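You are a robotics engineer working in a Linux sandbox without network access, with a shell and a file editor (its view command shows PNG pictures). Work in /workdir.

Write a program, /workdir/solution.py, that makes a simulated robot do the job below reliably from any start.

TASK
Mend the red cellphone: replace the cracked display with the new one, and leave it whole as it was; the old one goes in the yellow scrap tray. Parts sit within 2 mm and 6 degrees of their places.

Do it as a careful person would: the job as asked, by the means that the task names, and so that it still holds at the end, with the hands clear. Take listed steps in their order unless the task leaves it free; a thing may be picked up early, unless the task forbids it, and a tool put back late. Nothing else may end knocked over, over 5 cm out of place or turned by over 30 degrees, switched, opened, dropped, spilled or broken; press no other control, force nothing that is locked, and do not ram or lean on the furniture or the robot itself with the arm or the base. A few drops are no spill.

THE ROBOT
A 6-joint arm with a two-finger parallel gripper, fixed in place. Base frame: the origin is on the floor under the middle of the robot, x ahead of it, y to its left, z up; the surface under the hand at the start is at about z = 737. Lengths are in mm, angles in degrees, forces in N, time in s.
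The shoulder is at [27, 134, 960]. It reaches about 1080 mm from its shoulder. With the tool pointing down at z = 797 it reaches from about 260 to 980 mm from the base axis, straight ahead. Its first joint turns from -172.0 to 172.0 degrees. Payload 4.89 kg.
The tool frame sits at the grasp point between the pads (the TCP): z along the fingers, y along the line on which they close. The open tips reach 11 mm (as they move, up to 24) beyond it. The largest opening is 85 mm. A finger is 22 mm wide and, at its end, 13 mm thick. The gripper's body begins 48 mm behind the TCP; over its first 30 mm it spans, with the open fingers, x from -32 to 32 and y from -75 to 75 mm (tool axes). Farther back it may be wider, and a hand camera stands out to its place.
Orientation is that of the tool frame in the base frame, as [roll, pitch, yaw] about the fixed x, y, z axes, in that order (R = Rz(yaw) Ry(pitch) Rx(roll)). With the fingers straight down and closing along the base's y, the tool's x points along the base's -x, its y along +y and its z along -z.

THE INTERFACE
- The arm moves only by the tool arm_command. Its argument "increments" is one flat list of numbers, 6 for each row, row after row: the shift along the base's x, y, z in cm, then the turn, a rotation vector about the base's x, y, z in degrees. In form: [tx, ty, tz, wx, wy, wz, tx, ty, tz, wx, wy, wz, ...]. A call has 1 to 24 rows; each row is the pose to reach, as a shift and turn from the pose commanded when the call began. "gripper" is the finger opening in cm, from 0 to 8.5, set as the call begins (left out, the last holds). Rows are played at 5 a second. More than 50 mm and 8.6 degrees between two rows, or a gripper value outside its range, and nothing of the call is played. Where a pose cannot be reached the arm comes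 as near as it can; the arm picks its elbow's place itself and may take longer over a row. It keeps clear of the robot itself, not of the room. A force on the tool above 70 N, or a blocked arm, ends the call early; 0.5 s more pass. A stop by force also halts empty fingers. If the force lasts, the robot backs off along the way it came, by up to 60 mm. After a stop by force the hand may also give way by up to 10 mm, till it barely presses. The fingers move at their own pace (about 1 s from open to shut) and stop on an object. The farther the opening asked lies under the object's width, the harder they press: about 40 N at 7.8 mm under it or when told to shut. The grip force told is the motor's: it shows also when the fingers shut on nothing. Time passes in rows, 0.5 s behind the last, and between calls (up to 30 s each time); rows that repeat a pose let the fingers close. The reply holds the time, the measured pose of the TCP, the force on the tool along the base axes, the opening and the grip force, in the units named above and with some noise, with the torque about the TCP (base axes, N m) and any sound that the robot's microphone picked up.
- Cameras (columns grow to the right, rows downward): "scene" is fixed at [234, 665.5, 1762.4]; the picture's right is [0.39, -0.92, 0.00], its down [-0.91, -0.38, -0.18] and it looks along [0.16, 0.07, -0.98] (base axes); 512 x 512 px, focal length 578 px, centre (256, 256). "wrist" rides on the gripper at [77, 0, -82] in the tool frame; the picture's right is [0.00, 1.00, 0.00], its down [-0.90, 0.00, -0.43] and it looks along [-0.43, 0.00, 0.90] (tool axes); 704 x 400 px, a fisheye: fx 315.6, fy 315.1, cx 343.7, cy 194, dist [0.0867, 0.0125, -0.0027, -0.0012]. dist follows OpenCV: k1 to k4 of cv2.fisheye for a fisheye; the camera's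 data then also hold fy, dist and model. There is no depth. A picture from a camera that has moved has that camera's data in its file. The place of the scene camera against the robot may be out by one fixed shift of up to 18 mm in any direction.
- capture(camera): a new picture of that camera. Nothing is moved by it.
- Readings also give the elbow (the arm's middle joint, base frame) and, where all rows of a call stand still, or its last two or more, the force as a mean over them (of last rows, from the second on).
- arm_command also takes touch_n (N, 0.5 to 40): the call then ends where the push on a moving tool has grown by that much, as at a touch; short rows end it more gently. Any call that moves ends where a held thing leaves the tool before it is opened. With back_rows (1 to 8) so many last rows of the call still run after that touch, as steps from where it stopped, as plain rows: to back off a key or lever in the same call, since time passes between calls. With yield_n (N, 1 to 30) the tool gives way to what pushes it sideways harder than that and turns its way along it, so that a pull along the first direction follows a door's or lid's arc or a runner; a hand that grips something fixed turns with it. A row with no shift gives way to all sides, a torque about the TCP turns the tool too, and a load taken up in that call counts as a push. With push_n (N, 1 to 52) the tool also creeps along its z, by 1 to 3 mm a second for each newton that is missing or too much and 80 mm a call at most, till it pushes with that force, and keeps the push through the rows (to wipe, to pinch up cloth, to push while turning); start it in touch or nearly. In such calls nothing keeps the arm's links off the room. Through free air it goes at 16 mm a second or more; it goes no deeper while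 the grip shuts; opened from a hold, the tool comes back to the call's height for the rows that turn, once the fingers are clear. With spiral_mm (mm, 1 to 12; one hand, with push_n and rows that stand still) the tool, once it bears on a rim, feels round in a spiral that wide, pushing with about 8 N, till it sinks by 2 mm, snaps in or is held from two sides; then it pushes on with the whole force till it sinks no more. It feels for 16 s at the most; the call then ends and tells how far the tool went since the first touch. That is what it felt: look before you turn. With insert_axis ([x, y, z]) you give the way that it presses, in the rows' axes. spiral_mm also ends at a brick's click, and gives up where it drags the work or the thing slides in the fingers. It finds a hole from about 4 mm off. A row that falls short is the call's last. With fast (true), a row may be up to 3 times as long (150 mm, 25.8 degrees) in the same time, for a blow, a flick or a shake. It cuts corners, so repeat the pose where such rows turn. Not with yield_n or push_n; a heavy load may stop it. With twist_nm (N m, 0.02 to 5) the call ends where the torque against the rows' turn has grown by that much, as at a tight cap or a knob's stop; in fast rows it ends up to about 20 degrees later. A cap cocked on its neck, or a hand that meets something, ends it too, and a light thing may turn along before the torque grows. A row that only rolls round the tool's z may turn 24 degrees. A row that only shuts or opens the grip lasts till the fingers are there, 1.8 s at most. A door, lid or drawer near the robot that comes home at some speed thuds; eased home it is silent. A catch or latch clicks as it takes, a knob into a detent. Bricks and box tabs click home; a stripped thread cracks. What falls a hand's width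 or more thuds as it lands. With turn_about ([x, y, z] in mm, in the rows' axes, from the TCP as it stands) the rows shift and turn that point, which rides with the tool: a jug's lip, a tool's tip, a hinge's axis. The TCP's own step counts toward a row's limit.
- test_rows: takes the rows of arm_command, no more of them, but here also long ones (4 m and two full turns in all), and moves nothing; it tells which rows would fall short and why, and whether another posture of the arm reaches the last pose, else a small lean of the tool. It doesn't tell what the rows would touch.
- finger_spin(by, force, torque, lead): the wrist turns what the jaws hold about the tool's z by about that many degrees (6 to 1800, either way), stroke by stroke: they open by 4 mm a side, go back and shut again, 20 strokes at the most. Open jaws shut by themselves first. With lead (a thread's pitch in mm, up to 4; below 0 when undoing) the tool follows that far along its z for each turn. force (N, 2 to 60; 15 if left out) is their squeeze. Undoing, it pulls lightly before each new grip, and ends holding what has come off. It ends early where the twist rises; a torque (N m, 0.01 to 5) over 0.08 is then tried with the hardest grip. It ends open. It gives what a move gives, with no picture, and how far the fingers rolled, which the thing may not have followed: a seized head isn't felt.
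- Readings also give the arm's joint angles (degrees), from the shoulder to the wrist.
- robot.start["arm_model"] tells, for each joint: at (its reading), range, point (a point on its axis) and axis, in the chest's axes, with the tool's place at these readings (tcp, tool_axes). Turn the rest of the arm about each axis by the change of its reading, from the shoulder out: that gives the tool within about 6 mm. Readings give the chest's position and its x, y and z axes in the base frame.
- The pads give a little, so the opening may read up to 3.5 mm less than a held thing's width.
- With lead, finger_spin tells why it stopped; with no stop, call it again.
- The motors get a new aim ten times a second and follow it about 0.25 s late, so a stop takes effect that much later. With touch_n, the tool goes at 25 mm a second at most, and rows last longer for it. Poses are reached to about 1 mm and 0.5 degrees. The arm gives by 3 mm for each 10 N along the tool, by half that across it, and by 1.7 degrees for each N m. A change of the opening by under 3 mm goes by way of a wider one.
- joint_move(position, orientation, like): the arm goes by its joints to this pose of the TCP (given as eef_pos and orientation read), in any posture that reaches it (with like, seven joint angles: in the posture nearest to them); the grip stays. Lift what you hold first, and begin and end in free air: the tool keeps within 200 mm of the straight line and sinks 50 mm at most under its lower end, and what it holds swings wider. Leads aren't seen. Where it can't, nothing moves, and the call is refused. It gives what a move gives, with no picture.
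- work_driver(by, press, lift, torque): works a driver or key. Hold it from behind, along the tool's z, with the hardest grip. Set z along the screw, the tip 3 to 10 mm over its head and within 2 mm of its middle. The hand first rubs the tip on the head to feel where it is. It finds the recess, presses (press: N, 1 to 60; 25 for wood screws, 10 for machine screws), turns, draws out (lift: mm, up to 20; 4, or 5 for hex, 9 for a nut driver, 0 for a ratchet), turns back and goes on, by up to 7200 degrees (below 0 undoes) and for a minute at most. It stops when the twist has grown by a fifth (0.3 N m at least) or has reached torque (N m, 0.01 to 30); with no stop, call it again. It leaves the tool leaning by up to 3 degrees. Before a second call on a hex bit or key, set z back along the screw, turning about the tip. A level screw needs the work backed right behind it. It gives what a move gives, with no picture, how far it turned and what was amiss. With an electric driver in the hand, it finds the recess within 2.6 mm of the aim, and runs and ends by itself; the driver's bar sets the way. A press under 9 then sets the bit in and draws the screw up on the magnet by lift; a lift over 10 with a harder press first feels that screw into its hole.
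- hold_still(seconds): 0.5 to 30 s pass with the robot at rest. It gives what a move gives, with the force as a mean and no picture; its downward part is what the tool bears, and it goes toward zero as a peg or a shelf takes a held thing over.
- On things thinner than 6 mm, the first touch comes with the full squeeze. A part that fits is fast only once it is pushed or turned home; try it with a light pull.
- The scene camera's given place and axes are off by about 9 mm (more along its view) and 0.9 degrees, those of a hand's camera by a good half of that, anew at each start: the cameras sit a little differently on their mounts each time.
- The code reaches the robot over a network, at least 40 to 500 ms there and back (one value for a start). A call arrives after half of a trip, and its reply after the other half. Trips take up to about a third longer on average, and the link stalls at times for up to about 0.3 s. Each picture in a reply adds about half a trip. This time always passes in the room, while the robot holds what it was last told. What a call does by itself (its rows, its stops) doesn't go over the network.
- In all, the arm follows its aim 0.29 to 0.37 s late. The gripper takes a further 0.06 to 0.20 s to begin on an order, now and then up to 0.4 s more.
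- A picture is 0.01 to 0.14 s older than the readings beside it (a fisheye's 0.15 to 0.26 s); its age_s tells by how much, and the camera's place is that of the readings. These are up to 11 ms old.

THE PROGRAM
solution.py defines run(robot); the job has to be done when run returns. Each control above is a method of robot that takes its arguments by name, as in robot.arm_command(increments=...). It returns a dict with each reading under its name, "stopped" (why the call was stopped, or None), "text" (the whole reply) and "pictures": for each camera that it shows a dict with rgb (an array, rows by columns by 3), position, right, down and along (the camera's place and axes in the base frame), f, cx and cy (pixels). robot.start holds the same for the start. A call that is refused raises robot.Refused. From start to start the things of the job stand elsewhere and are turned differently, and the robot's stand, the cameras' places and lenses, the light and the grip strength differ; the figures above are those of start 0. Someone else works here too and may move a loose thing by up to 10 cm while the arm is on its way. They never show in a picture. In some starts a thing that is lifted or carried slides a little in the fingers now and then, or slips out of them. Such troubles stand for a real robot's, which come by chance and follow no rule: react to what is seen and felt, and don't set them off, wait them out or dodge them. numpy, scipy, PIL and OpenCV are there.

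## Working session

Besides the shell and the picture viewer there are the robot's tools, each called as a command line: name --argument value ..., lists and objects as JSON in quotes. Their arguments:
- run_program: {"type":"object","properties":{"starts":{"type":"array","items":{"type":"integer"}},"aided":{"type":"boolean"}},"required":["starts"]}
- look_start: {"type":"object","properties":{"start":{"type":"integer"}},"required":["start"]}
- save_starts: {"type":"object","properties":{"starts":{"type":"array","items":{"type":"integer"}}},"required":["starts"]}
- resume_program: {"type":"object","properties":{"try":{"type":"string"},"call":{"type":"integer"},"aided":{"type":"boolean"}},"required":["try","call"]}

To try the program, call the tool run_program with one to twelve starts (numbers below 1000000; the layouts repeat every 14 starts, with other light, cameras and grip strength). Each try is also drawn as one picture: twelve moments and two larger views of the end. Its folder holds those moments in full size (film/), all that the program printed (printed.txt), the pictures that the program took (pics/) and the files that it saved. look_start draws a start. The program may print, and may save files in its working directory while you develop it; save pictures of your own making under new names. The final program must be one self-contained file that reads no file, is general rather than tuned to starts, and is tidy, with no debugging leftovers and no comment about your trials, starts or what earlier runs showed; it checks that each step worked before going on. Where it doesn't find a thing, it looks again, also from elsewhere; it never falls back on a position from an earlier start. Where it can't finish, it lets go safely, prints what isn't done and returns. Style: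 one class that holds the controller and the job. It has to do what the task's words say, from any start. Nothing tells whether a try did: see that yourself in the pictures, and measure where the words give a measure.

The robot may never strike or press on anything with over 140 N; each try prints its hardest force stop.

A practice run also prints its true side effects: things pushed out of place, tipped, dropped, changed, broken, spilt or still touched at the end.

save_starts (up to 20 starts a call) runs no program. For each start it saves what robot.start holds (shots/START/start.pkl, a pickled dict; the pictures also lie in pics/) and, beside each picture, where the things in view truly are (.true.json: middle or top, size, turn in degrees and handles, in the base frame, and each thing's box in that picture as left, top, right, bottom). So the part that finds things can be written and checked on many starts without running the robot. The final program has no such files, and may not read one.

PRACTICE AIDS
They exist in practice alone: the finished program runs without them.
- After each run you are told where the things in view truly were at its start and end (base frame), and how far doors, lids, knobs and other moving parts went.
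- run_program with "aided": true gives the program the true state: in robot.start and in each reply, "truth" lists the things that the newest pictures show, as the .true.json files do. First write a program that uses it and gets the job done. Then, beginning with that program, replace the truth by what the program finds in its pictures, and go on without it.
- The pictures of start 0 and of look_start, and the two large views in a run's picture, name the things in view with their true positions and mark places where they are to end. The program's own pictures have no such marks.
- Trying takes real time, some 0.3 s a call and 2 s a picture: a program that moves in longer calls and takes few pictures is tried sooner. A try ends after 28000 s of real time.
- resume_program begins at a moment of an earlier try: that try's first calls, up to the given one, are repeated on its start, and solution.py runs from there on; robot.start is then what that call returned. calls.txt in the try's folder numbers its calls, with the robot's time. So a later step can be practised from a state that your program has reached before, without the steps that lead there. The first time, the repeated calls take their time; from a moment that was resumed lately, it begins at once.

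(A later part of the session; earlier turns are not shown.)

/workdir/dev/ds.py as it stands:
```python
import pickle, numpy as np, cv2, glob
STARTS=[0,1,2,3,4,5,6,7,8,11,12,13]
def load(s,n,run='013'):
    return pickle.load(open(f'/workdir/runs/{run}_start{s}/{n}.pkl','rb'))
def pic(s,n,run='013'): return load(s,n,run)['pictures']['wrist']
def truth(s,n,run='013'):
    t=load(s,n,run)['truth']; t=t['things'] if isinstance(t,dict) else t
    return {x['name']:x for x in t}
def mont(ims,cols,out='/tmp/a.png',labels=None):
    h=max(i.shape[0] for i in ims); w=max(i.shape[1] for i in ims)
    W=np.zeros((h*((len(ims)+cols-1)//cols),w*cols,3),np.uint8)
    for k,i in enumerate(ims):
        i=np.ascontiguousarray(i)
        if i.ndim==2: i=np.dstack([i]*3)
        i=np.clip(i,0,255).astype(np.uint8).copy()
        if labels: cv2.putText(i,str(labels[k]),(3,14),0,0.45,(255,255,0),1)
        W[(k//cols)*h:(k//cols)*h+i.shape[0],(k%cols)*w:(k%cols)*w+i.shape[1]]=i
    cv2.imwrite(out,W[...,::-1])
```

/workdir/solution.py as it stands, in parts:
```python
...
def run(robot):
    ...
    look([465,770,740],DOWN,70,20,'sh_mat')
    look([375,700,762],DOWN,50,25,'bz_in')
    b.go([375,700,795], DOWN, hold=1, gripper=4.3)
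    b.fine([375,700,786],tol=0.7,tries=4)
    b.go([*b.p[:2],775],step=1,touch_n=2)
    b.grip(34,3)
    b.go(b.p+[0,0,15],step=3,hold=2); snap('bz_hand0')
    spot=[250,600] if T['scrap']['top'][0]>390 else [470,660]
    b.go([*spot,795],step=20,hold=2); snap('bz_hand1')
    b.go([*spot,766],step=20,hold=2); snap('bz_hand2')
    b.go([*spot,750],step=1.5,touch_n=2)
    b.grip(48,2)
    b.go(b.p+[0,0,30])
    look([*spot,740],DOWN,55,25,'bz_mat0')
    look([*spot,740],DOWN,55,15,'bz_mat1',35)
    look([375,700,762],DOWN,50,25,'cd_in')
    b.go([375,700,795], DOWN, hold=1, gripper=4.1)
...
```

View /tmp/a.png

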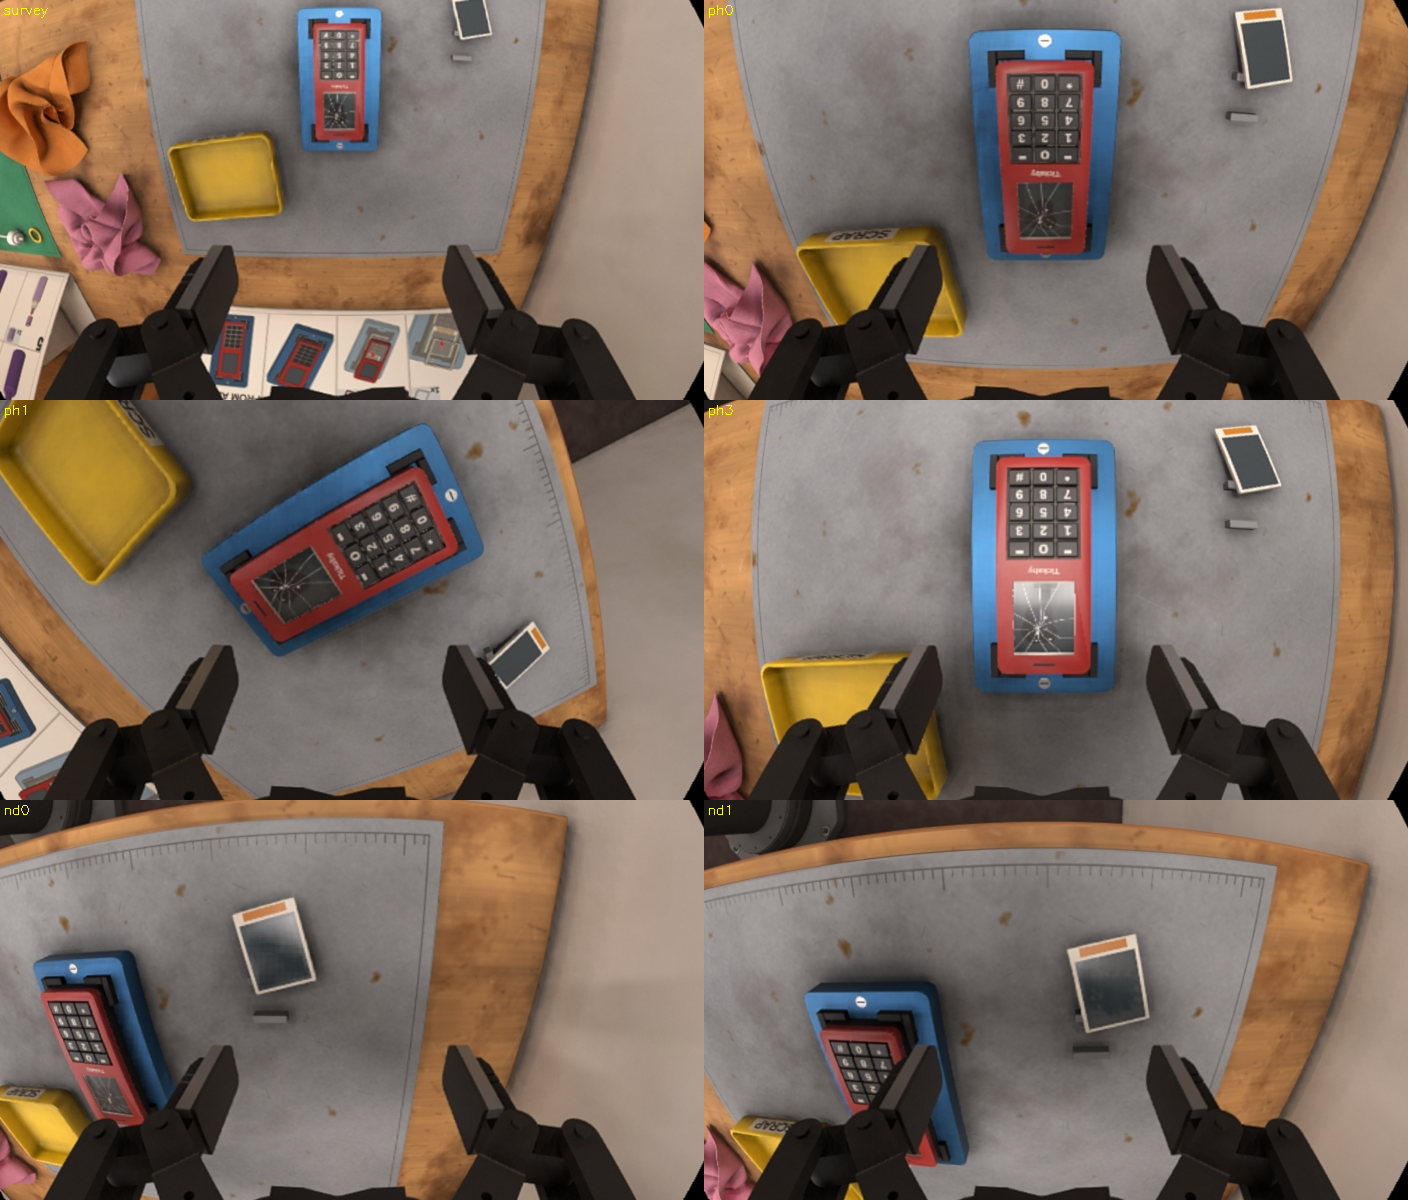

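View /tmp/b.png

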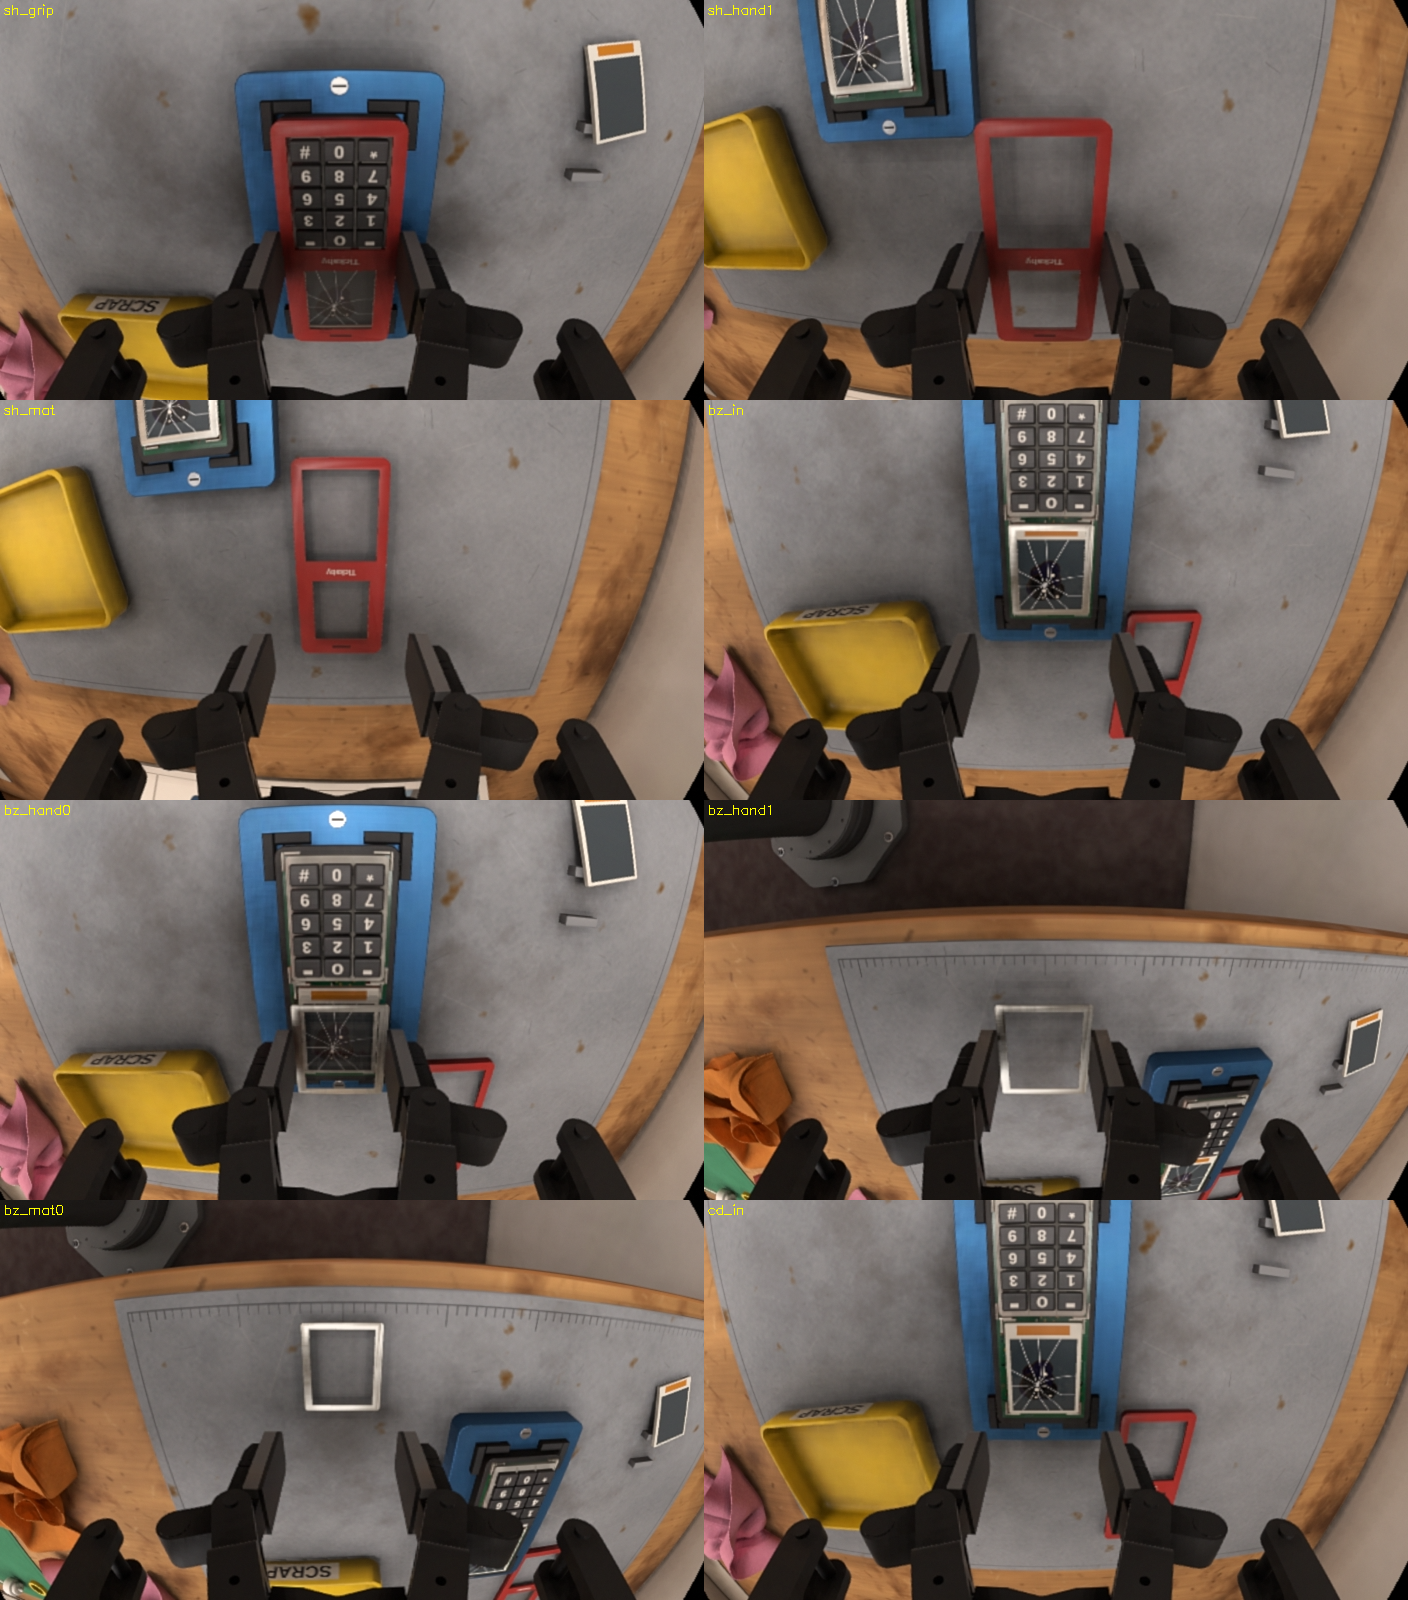

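```bash
cd /workdir; cat > dev/vis.py <<'EOF'
import numpy as np, cv2
from scipy.optimize import least_squares
from scipy.spatial.transform import Rotation as Rot
def Rz(a): return Rot.from_euler('z', a, degrees=True).as_matrix()
def cam(p,m=np.zeros(6)):
    A=np.column_stack([p['right'],p['down'],p['along']]).astype(float)
    u,_,vt=np.linalg.svd(A); A=u@vt
    return np.asarray(p['position'],float)+A@m[:3], A@Rot.from_rotvec(m[3:6],degrees=True).as_matrix()
def project(p,X,m=np.zeros(6)):
    c,A=cam(p,m); q=(X-c)@A
    r=np.maximum(np.hypot(q[...,0],q[...,1]),1e-9)
    if p.get('model')=='fisheye':
        t=np.arctan2(r,q[...,2]); s=t*np.polyval([*p['dist'][::-1],1],t*t)/r
    else: s=1/q[...,2]
    k=1+m[6]/100 if len(m)>6 else 1
    o=m[7:9] if len(m)>7 else (0,0)
    return np.stack([k*p['f']*s*q[...,0]+p['cx']+o[0],k*p.get('fy',p['f'])*s*q[...,1]+p['cy']+o[1]],-1)
def grid(c,half,res,yaw=0):
    u=np.arange(-half[0],half[0]+1e-6,res); v=np.arange(-half[1],half[1]+1e-6,res)
    G=np.stack([*np.meshgrid(u,v,indexing='ij'),np.zeros((len(u),len(v)))],-1)
    return G@Rz(yaw).T+c
def sample(img,uv,interp=cv2.INTER_CUBIC):
    uv=uv.astype(np.float32)
    return cv2.remap(img,uv[...,0],uv[...,1],interp)
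def ortho(p,G,m=np.zeros(6)): return sample(p['rgb'],project(p,G,m))
def flat(img):
    g=cv2.cvtColor(img,cv2.COLOR_RGB2GRAY).astype(np.float32)
    g=cv2.GaussianBlur(g,(0,0),0.8); d=g-cv2.GaussianBlur(g,(0,0),6)
    return np.clip(128+45*d/np.sqrt(cv2.GaussianBlur(d*d,(0,0),8)+30),0,255).astype(np.uint8)
def calibrate(ps,c,yaw=0,n=6,verbose=False):
    m=np.zeros(n); c=np.array(c,float); res=0.33
    for it in range(3):
        G=grid(c,(75,45),res,yaw); ims=[flat(ortho(p,G,m)) for p in ps]
        mask=np.zeros(ims[0].shape,np.uint8); a,b=int(20/res),int(23/res); mask[a:int(80/res),b:-b]=1
        f0=cv2.goodFeaturesToTrack(ims[0],70,0.05,8,mask=mask,blockSize=7)
        obs=[]
        for p,im in zip(ps,ims):
            s=cv2.matchTemplate(im,ims[0][a*1:-a,b:-b],cv2.TM_CCOEFF_NORMED); _,v,_,l=cv2.minMaxLoc(s)
            guess=(f0+np.float32([l[0]-b,l[1]-a])).astype(np.float32)
            f1,ok,err=cv2.calcOpticalFlowPyrLK(ims[0],im,f0,guess,winSize=(15,15),maxLevel=1,flags=cv2.OPTFLOW_USE_INITIAL_FLOW)
            X=G[0,0]+np.c_[f1[:,0,1],f1[:,0,0],0*f1[:,0,0]]*res@Rz(yaw).T
            obs.append((project(p,X,m),ok[:,0]>0,X))
        X0=obs[0][2]
        def tri(m):
            # rays -> points by Gauss-Newton
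            X=X0.copy()
            for _ in range(3):
                r=np.concatenate([(project(p,X,m)-o[0])*o[1][:,None] for p,o in zip(ps,obs)],1)
                J=np.stack([np.concatenate([(project(p,X+e*0.01,m)-o[0])*o[1][:,None] for p,o in zip(ps,obs)],1)-r for e in np.eye(3)],-1)/0.01
                X=X-np.linalg.solve(np.swapaxes(J,1,2)@J+1e-6*np.eye(3),np.swapaxes(J,1,2)@r[...,None])[...,0]
            return X,np.concatenate([(project(p,X,m)-o[0])*o[1][:,None] for p,o in zip(ps,obs)],1)
        w=np.ones(len(X0)); pri=np.array([5,5,5,.5,.5,.5,2,5,5])[:n]
        for k in range(3):
            sol=least_squares(lambda m: np.r_[(tri(m)[1]*w[:,None]).ravel()/0.3,m/pri],m,diff_step=None,x_scale=pri,max_nfev=8)
            m=sol.x; X,r=tri(m); e=np.sqrt((r**2).mean(1)); w=1/(1+(e/(1.2*np.median(e)))**4)
        c=np.r_[c[:2],np.median(X[:,2])]
    sd=np.sqrt(np.diag(np.linalg.inv(sol.jac.T@sol.jac)))
    return m,X,e,sd
EOF
cat > dev/t1.py <<'EOF'
import sys,time; sys.path.insert(0,'dev')
from ds import *; from vis import *
np.set_printoptions(precision=2,suppress=True,linewidth=200)
M={}; ims=[]
for s in STARTS:
    ps=[pic(s,f'ph{i}') for i in range(5)]
    t=time.time(); m,X,e,sd=calibrate(ps,[350,700,765],n=6); M[s]=m
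    print(s,m,'sd',sd,'z',np.median(X[:,2]).round(2),'e',np.median(e).round(2),round(time.time()-t,1))
    G=grid(np.array([350,700,765.]),(62,30),0.25)
    ims.append(np.mean([ortho(p,G,m) for p in ps],0))
pickle.dump(M,open('dev/M.pkl','wb'))
mont(ims,6,labels=STARTS)
EOF
python dev/t1.py
```

```text
0 [ 1.43  0.81 -2.14 -0.25  0.14 -0.25] sd [0.43 0.54 1.11 0.18 0.15 0.25] z 766.0 e 0.4 4.5
1 [ 1.55 -2.72 -0.23  0.03 -0.12  0.4 ] sd [0.44 0.53 1.47 0.17 0.16 0.27] z 765.52 e 0.2 4.6
2 [-0.98  6.64  5.73  0.07  0.14 -0.14] sd [0.36 0.48 1.19 0.14 0.14 0.28] z 766.14 e 0.42 3.5
3 [ 2.27  3.39 -9.91 -0.38  0.38 -0.25] sd [0.53 0.53 1.46 0.15 0.19 0.33] z 765.76 e 0.36 3.5
4 [-0.58  3.41 -3.35  0.21  0.53 -1.06] sd [0.44 0.57 1.54 0.16 0.16 0.29] z 765.96 e 0.26 4.9
5 [-2.31  0.98  6.9  -0.36 -0.45  0.11] sd [0.39 0.54 1.42 0.17 0.15 0.28] z 765.76 e 0.23 3.8
6 [ 0.64 -2.57  4.92 -0.36  0.12  0.67] sd [0.49 0.41 1.38 0.14 0.2  0.31] z 765.65 e 0.24 4.4
7 [ 2.39 -1.18 -0.34 -0.88 -0.92  0.34] sd [0.41 0.51 1.6  0.15 0.15 0.31] z 765.7 e 0.33 4.2
8 [10.33 -3.25 -3.12  0.27 -1.28  0.03] sd [0.49 0.38 2.02 0.13 0.17 0.36] z 766.34 e 0.34 3.8
11 [ 1.35  3.65 -8.41 -0.35  0.16 -0.43] sd [0.49 0.63 1.79 0.17 0.18 0.29] z 766.79 e 0.29 4.6
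12 [ 4.85 -2.22  3.8  -0.04 -0.51  0.86] sd [0.36 0.48 1.97 0.15 0.14 0.32] z 766.09 e 0.25 3.3
13 [-0.47  4.34  3.85  0.32 -0.64  0.85] sd [0.43 0.57 1.27 0.18 0.16 0.29] z 765.45 e 0.26 3.4
```

View /tmp/a.png

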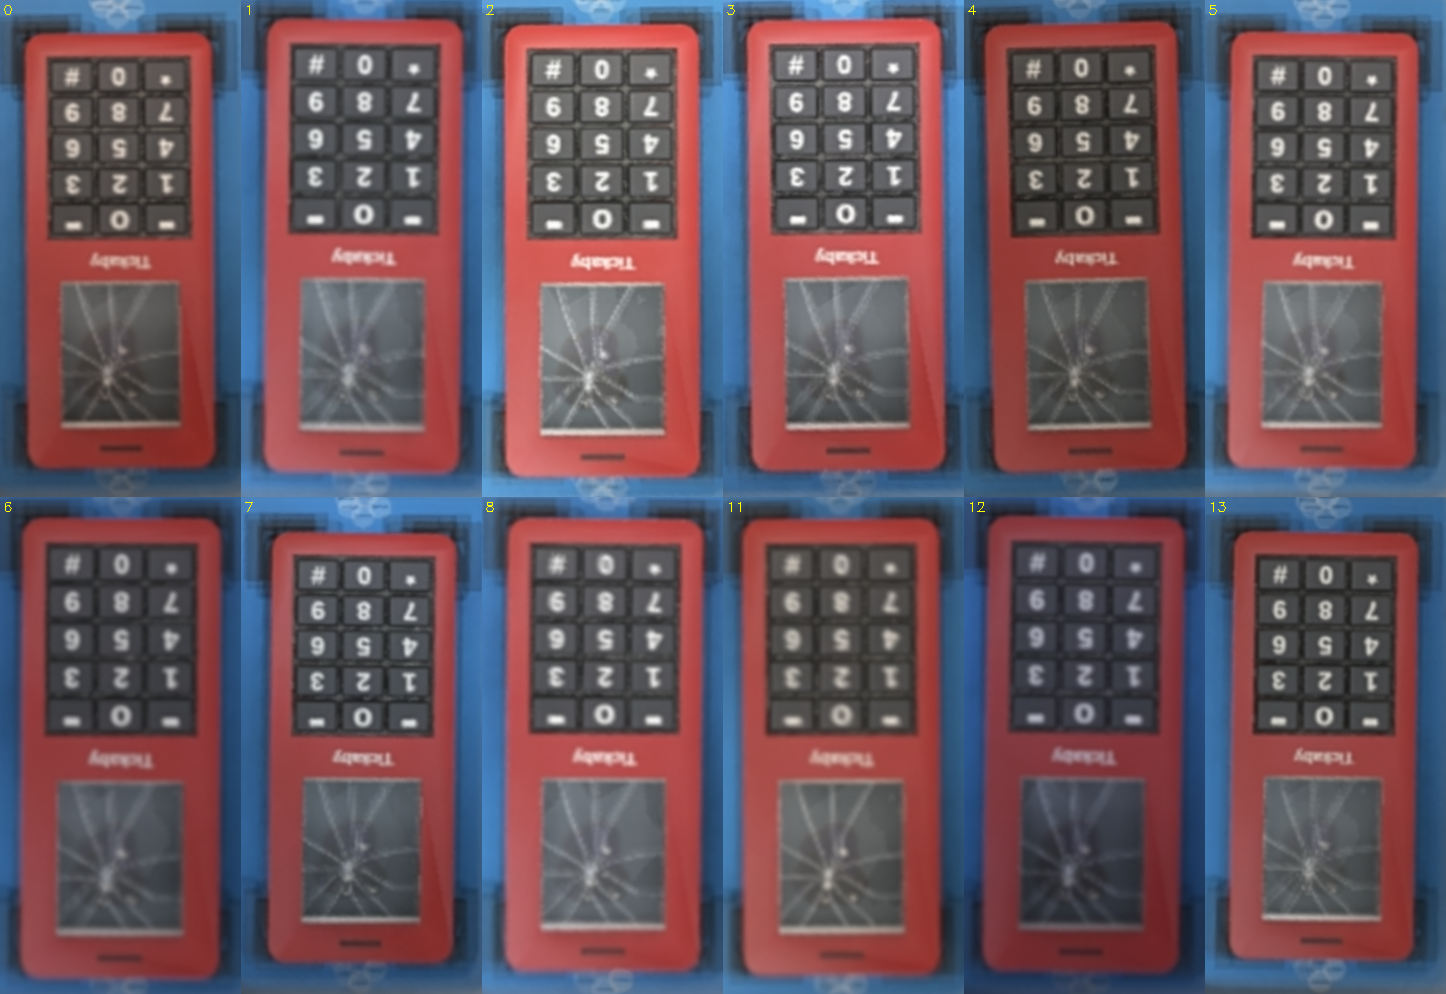

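```bash
cd /workdir; cat > dev/t2.py <<'EOF'
import sys,time; sys.path.insert(0,'dev')
from ds import *; from vis import *
np.set_printoptions(precision=2,suppress=True,linewidth=200)
M={}; ims=[]
for s in STARTS:
    ps=[pic(s,f'ph{i}') for i in range(5)]
    T=truth(s,'ph0'); print(s,[ (k,v.get('size')) for k,v in T.items() if 'display' in k or 'shell' in k], ps[0]['f'],ps[0]['fy'],ps[0]['cx'],ps[0]['cy'],ps[0]['dist'])
    t=time.time(); m,X,e,sd=calibrate(ps,[350,700,765],n=7); M[s]=m
    print('    ',m,'sd',sd,'z',np.median(X[:,2]).round(2),'e',np.median(e).round(2),round(time.time()-t,1))
    G=grid(np.array([350,700,np.median(X[:,2])]),(62,30),0.25)
    ims.append(np.mean([ortho(p,G,m) for p in ps],0))
mont(ims,6,labels=STARTS)
EOF
python dev/t2.py
```

```text
0 [('new display', [35.0, 46.0, 3.0]), ('display bezel', [38.0, 46.0, 4.0]), ('red front shell', [48.0, 112.0, 6.0]), ('cracked display', [35.0, 46.0, 3.0])] 315.6 315.1 343.7 194.0 [ 0.09  0.01 -0.   -0.  ]
     [ 1.33  0.78 -2.17 -0.23  0.17 -0.22  0.53] sd [0.46 0.62 1.73 0.21 0.17 0.26 1.03] z 765.99 e 0.32 5.1
1 [('new display', [35.0, 46.0, 3.0]), ('display bezel', [38.0, 46.0, 4.0]), ('red front shell', [48.0, 112.0, 6.0]), ('cracked display', [35.0, 46.0, 3.0])] 315.6 315.1 343.7 194.0 [ 0.09  0.01 -0.   -0.  ]
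     [ 1.55 -2.83  0.52 -0.02 -0.12  0.38 -0.74] sd [0.45 0.58 1.86 0.19 0.17 0.28 0.96] z 765.53 e 0.18 3.9
2 [('new display', [35.0, 46.0, 3.0]), ('display bezel', [38.0, 46.0, 4.0]), ('red front shell', [48.0, 112.0, 6.0]), ('cracked display', [35.0, 46.0, 3.0])] 315.6 315.1 343.7 194.0 [ 0.09  0.01 -0.   -0.  ]
     [-1.04  6.64  5.45  0.09  0.17 -0.12  0.34] sd [0.37 0.52 1.51 0.17 0.14 0.28 0.86] z 766.11 e 0.41 3.7
3 [('new display', [35.0, 46.0, 3.0]), ('display bezel', [38.0, 46.0, 4.0]), ('red front shell', [48.0, 112.0, 6.0]), ('cracked display', [35.0, 46.0, 3.0])] 315.6 315.1 343.7 194.0 [ 0.09  0.01 -0.   -0.  ]
     [ 2.51  3.17 -9.26 -0.49  0.31 -0.33 -0.75] sd [0.53 0.56 1.83 0.18 0.19 0.32 0.96] z 765.81 e 0.38 3.9
4 [('new display', [35.0, 46.0, 3.0]), ('display bezel', [38.0, 46.0, 4.0]), ('red front shell', [48.0, 112.0, 6.0]), ('cracked display', [35.0, 46.0, 3.0])] 315.6 315.1 343.7 194.0 [ 0.09  0.01 -0.   -0.  ]
     [-0.66  3.51 -3.87  0.28  0.56 -1.04  0.79] sd [0.46 0.62 1.9  0.19 0.16 0.29 1.03] z 765.91 e 0.23 3.8
5 [('new display', [35.0, 46.0, 3.0]), ('display bezel', [38.0, 46.0, 4.0]), ('red front shell', [48.0, 112.0, 6.0]), ('cracked display', [35.0, 46.0, 3.0])] 315.6 315.1 343.7 194.0 [ 0.09  0.01 -0.   -0.  ]
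     [-2.22  1.34  4.99 -0.19 -0.49  0.14  1.64] sd [0.39 0.58 1.82 0.2  0.15 0.28 0.97] z 765.77 e 0.23 3.9
6 [('new display', [35.0, 46.0, 3.0]), ('display bezel', [38.0, 46.0, 4.0]), ('red front shell', [48.0, 112.0, 6.0]), ('cracked display', [35.0, 46.0, 3.0])] 315.6 315.1 343.7 194.0 [ 0.09  0.01 -0.   -0.  ]
     [ 0.65 -1.87  1.33 -0.07  0.11  0.64  2.72] sd [0.52 0.51 2.01 0.18 0.21 0.32 1.06] z 765.62 e 0.22 4.6
7 [('new display', [35.0, 46.0, 3.0]), ('display bezel', [38.0, 46.0, 4.0]), ('red front shell', [48.0, 112.0, 6.0]), ('cracked display', [35.0, 46.0, 3.0])] 315.6 315.1 343.7 194.0 [ 0.09  0.01 -0.   -0.  ]
     [ 2.31 -0.69 -3.2  -0.63 -0.88  0.4   2.77] sd [0.42 0.57 2.01 0.19 0.15 0.32 1.05] z 765.66 e 0.3 5.0
8 [('new display', [35.0, 46.0, 3.0]), ('display bezel', [38.0, 46.0, 4.0]), ('red front shell', [48.0, 112.0, 6.0]), ('cracked display', [35.0, 46.0, 3.0])] 315.6 315.1 343.7 194.0 [ 0.09  0.01 -0.   -0.  ]
     [10.06 -3.99  0.59 -0.06 -1.17 -0.04 -3.79] sd [0.47 0.42 2.23 0.16 0.17 0.35 0.99] z 766.38 e 0.34 5.8
11 [('new display', [35.0, 46.0, 3.0]), ('display bezel', [38.0, 46.0, 4.0]), ('red front shell', [48.0, 112.0, 6.0]), ('cracked display', [35.0, 46.0, 3.0])] 315.6 315.1 343.7 194.0 [ 0.09  0.01 -0.   -0.  ]
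     [ 1.33  3.9  -9.59 -0.25  0.16 -0.45  0.87] sd [0.49 0.66 2.13 0.2  0.17 0.29 1.07] z 766.78 e 0.29 4.2
12 [('new display', [35.0, 46.0, 3.0]), ('display bezel', [38.0, 46.0, 4.0]), ('red front shell', [48.0, 112.0, 6.0]), ('cracked display', [35.0, 46.0, 3.0])] 315.6 315.1 343.7 194.0 [ 0.09  0.01 -0.   -0.  ]
     [ 4.8  -2.29  4.14 -0.09 -0.49  0.87 -0.51] sd [0.37 0.51 2.15 0.17 0.15 0.33 1.  ] z 766.12 e 0.22 4.7
13 [('new display', [35.0, 46.0, 3.0]), ('display bezel', [38.0, 46.0, 4.0]), ('red front shell', [48.0, 112.0, 6.0]), ('cracked display', [35.0, 46.0, 3.0])] 315.6 315.1 343.7 194.0 [ 0.09  0.01 -0.   -0.  ]
     [-0.53  5.03 -0.06  0.63 -0.59  0.85  3.46] sd [0.44 0.64 1.84 0.2  0.16 0.3  1.12] z 765.42 e 0.27 6.0
```

```bash
cd /workdir; cat > dev/t2.py <<'EOF'
import sys,time; sys.path.insert(0,'dev')
from ds import *; from vis import *
np.set_printoptions(precision=2,suppress=True,linewidth=200)
M={}; ims=[]
n=int(sys.argv[1])
for s in STARTS:
    ps=[pic(s,k) for k in ['ph0','ph1','ph2','ph3','ph4','sh_grip','survey','nd0']]
    t=time.time(); m,X,e,sd=calibrate(ps,[350,700,765],n=n); M[s]=m
    print(s,m,'sd',sd,'z',np.median(X[:,2]).round(2),'e',np.median(e).round(2),round(time.time()-t,1))
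    G=grid(np.array([350,700,765.]),(62,30),0.25)
    ims.append(np.mean([ortho(p,G,m) for p in ps[:5]],0))
mont(ims,6,labels=STARTS)
pickle.dump(M,open(f'dev/M{n}.pkl','wb'))
EOF
python dev/t2.py 9 > /tmp/o9 & python dev/t2.py 6 >/tmp/o6; wait; cat /tmp/o6 /tmp/o9
```

```text
0 [ 1.77  1.53 -7.07 -0.15 -0.01  0.21] sd [0.05 0.05 0.08 0.02 0.02 0.01] z 765.74 e 0.34 6.6
1 [ 1.83 -3.06  1.48 -0.06 -0.18 -0.21] sd [0.05 0.05 0.08 0.02 0.02 0.01] z 765.52 e 0.29 6.3
2 [-0.45  6.11  6.68 -0.08 -0.08  0.02] sd [0.04 0.04 0.07 0.01 0.01 0.01] z 766.05 e 0.45 6.5
3 [ 3.39  2.21 -9.32 -0.8  -0.09  0.3 ] sd [0.05 0.05 0.08 0.02 0.02 0.01] z 765.69 e 0.41 7.2
4 [ 0.14  2.88 -4.2  -0.03  0.13  0.17] sd [0.04 0.05 0.08 0.02 0.02 0.01] z 765.82 e 0.36 6.4
5 [-4.22  2.24  2.91 -0.02  0.27 -0.03] sd [0.04 0.05 0.07 0.02 0.02 0.01] z 765.66 e 0.34 7.6
6 [ 0.73 -2.07  8.47 -0.07  0.11  0.25] sd [0.04 0.04 0.07 0.01 0.01 0.01] z 765.67 e 0.52 8.7
7 [-0.69  0.15 -7.17 -0.57  0.24  0.04] sd [0.05 0.05 0.08 0.02 0.02 0.01] z 765.18 e 0.42 7.3
8 [ 6.66 -4.91 -2.3  -0.3   0.06  0.02] sd [0.05 0.06 0.09 0.02 0.02 0.01] z 765.78 e 0.35 8.2
11 [ 1.16  3.16 -6.77 -0.46  0.21 -0.31] sd [0.05 0.05 0.08 0.02 0.02 0.01] z 766.67 e 0.36 7.9
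12 [ 4.2  -3.    5.92 -0.25 -0.23  0.17] sd [0.04 0.05 0.08 0.02 0.02 0.01] z 765.91 e 0.36 8.5
13 [-1.45  4.64 -2.69  0.13 -0.21  0.33] sd [0.05 0.05 0.08 0.02 0.02 0.01] z 765.44 e 0.34 9.0
0 [ 1.92  1.49 -6.77  0.46 -0.16  0.31 -0.05 -0.5  -3.41] sd [0.11 0.11 0.26 0.24 0.23 0.05 0.19 1.18 1.28] z 765.8 e 0.35 10.5
1 [ 1.4  -2.97  2.66 -0.92 -0.59 -0.4  -0.51 -3.25  4.97] sd [0.11 0.11 0.23 0.24 0.24 0.05 0.18 1.21 1.28] z 765.43 e 0.28 10.6
2 [-0.42  6.45  5.61 -0.31 -0.3  -0.04  0.64 -1.15  1.97] sd [0.08 0.1  0.21 0.19 0.18 0.04 0.18 0.96 1.  ] z 766.03 e 0.44 10.0
3 [ 3.33  2.18 -8.89 -0.76 -0.23  0.29 -0.16 -0.88 -0.24] sd [0.11 0.12 0.28 0.22 0.21 0.05 0.22 1.08 1.15] z 765.66 e 0.41 11.7
4 [ 0.42  3.06 -5.08  0.44  0.03  0.27  0.53  0.08 -2.26] sd [0.1  0.11 0.25 0.21 0.2  0.05 0.19 1.06 1.09] z 765.84 e 0.38 11.1
5 [-4.04  2.24  3.3   0.67 -0.04  0.08 -0.01 -1.27 -3.71] sd [0.09 0.11 0.23 0.21 0.2  0.04 0.19 1.08 1.12] z 765.62 e 0.31 9.9
6 [ 0.69 -2.07  8.26 -0.28  0.2   0.21  0.06  0.36  1.19] sd [0.1  0.09 0.19 0.2  0.19 0.04 0.16 0.99 1.08] z 765.66 e 0.49 11.0
7 [-0.11  0.16 -7.3   1.07  0.16  0.36  0.34  0.82 -8.96] sd [0.1  0.12 0.27 0.22 0.2  0.04 0.2  1.08 1.14] z 765.36 e 0.43 13.2
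8 [ 6.81 -4.82 -2.74 -0.09  0.05  0.07  0.28  0.23 -1.  ] sd [0.12 0.12 0.27 0.24 0.21 0.05 0.22 1.11 1.21] z 765.81 e 0.35 11.8
11 [ 1.26  2.93 -5.76  0.18  0.2  -0.2  -0.42  0.23 -3.94] sd [0.1  0.11 0.25 0.22 0.21 0.04 0.19 1.1  1.16] z 766.64 e 0.37 11.6
12 [ 4.12 -3.35  7.5   0.29  0.01  0.3  -0.87  1.2  -3.67] sd [0.1  0.1  0.21 0.22 0.19 0.05 0.19 1.   1.11] z 765.86 e 0.3 9.3
13 [-1.23  4.64 -2.13  0.89 -0.63  0.45 -0.05 -1.83 -4.1 ] sd [0.1  0.11 0.24 0.23 0.22 0.05 0.18 1.17 1.23] z 765.48 e 0.33 7.1
```

View /tmp/a.png

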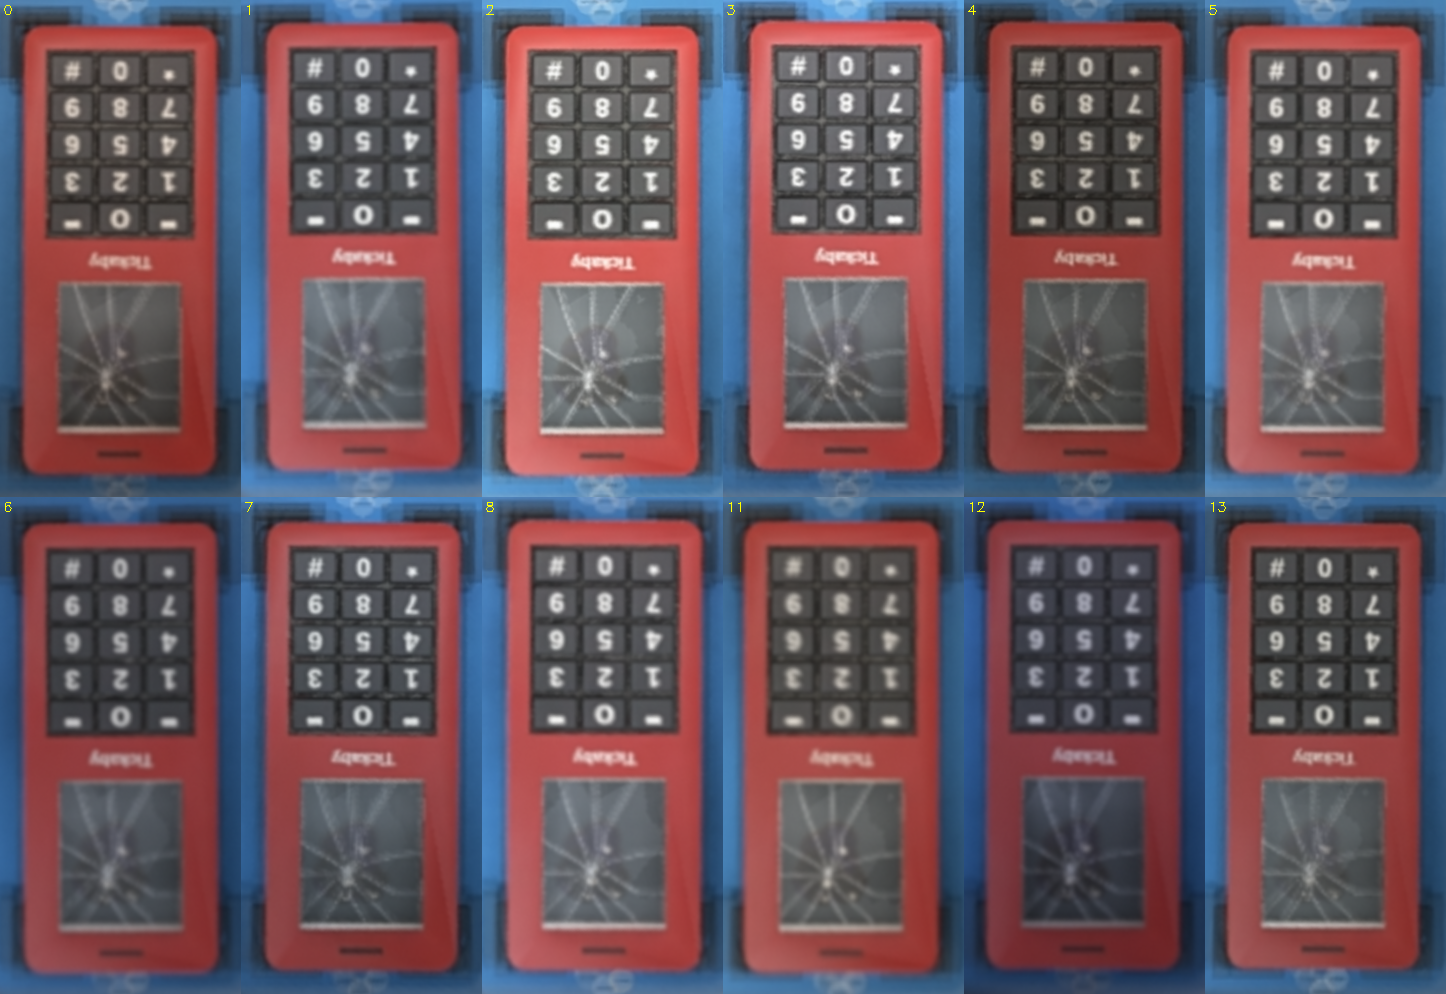

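```bash
cd /workdir; cat > dev/t3.py <<'EOF'
import sys,time; sys.path.insert(0,'dev')
from ds import *; from vis import *
M=pickle.load(open('dev/M6.pkl','rb'))
def show(s,n,c,half,res=0.125):
    im=ortho(pic(s,n),grid(np.array(c,float),half,res),M[s]).copy()
    h,w=im.shape[:2]
    for k in range(-60,61,5):
        r=int(round((half[0]+k)/res)); cc=int(round((half[1]+k)/res))
        if 0<=r<h: cv2.line(im,(0,r),(10,r),(255,255,0)); cv2.putText(im,str(k),(12,r+4),0,0.35,(255,255,0))
        if 0<=cc<w: cv2.line(im,(cc,0),(cc,10),(255,255,0)); cv2.putText(im,str(k),(cc-6,22),0,0.35,(255,255,0))
    return im
s=2
ims=[show(s,'ph3',[350,700,765],(62,30)),show(s,'sh_mat',[465,770,743],(62,30)),show(s,'cd_in',[350,700,762],(62,30))]
mont(ims,3)
ims=[show(s,'bz_in',[375,700,763],(32,28)),show(s,'cd_in',[375,700,762],(32,28)),show(s,'empty',[375,700,760],(32,28)),show(s,'bz_mat0',[470,660,741],(32,28)),show(s,'bz_mat1',[470,660,741],(32,28)),show(s,'bz_hand1',[470,660,776],(32,28))]
mont(ims,3,'/tmp/b.png')
EOF
python dev/t3.py; for s in 0 1 2 3 4 5 6 7 8 11 12 13; do echo $s $(grep '^grip' runs/013_start$s/printed.txt | awk '{print $5,$6,$7,"|"}' | sed -n '1p;3p;5p'); done
```

```text
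0 [349.8, 699.9, 781.8] | [374.9, 700.9, 781.7] | [375.4, 699.4, 782.2] |
1 [349.6, 700.3, 781.9] | [374.5, 700.2, 781.7] | [375.1, 699.9, 782.3] |
2 [350.5, 700.1, 781.2] | [374.9, 700.7, 781.5] | [375.6, 700.4, 782.0] |
3 [350.3, 700.2, 781.7] | [375.1, 700.3, 781.5] | [375.5, 700.0, 782.1] |
4 [350.2, 700.4, 781.6] | [375.9, 699.9, 781.7] | [374.8, 699.8, 782.0] |
5 [350.2, 700.1, 781.5] | [374.6, 699.7, 781.6] | [375.0, 700.5, 782.2] |
6 [350.1, 699.5, 781.5] | [374.0, 700.0, 781.7] | [373.9, 700.4, 782.0] |
7 [350.1, 700.0, 781.7] | [375.9, 700.1, 781.5] | [374.6, 700.1, 782.1] |
8 [349.6, 699.9, 780.8] | [374.2, 699.2, 781.5] | [375.2, 700.4, 782.1] |
11 [349.9, 699.8, 781.3] | [374.6, 699.0, 781.7] | [375.7, 700.2, 781.9] |
12 [350.4, 699.9, 781.2] | [375.9, 699.6, 781.9] | [374.4, 700.0, 782.1] |
13 [349.8, 699.6, 781.2] | [375.2, 700.3, 781.6] | [375.3, 700.1, 782.1] |
```

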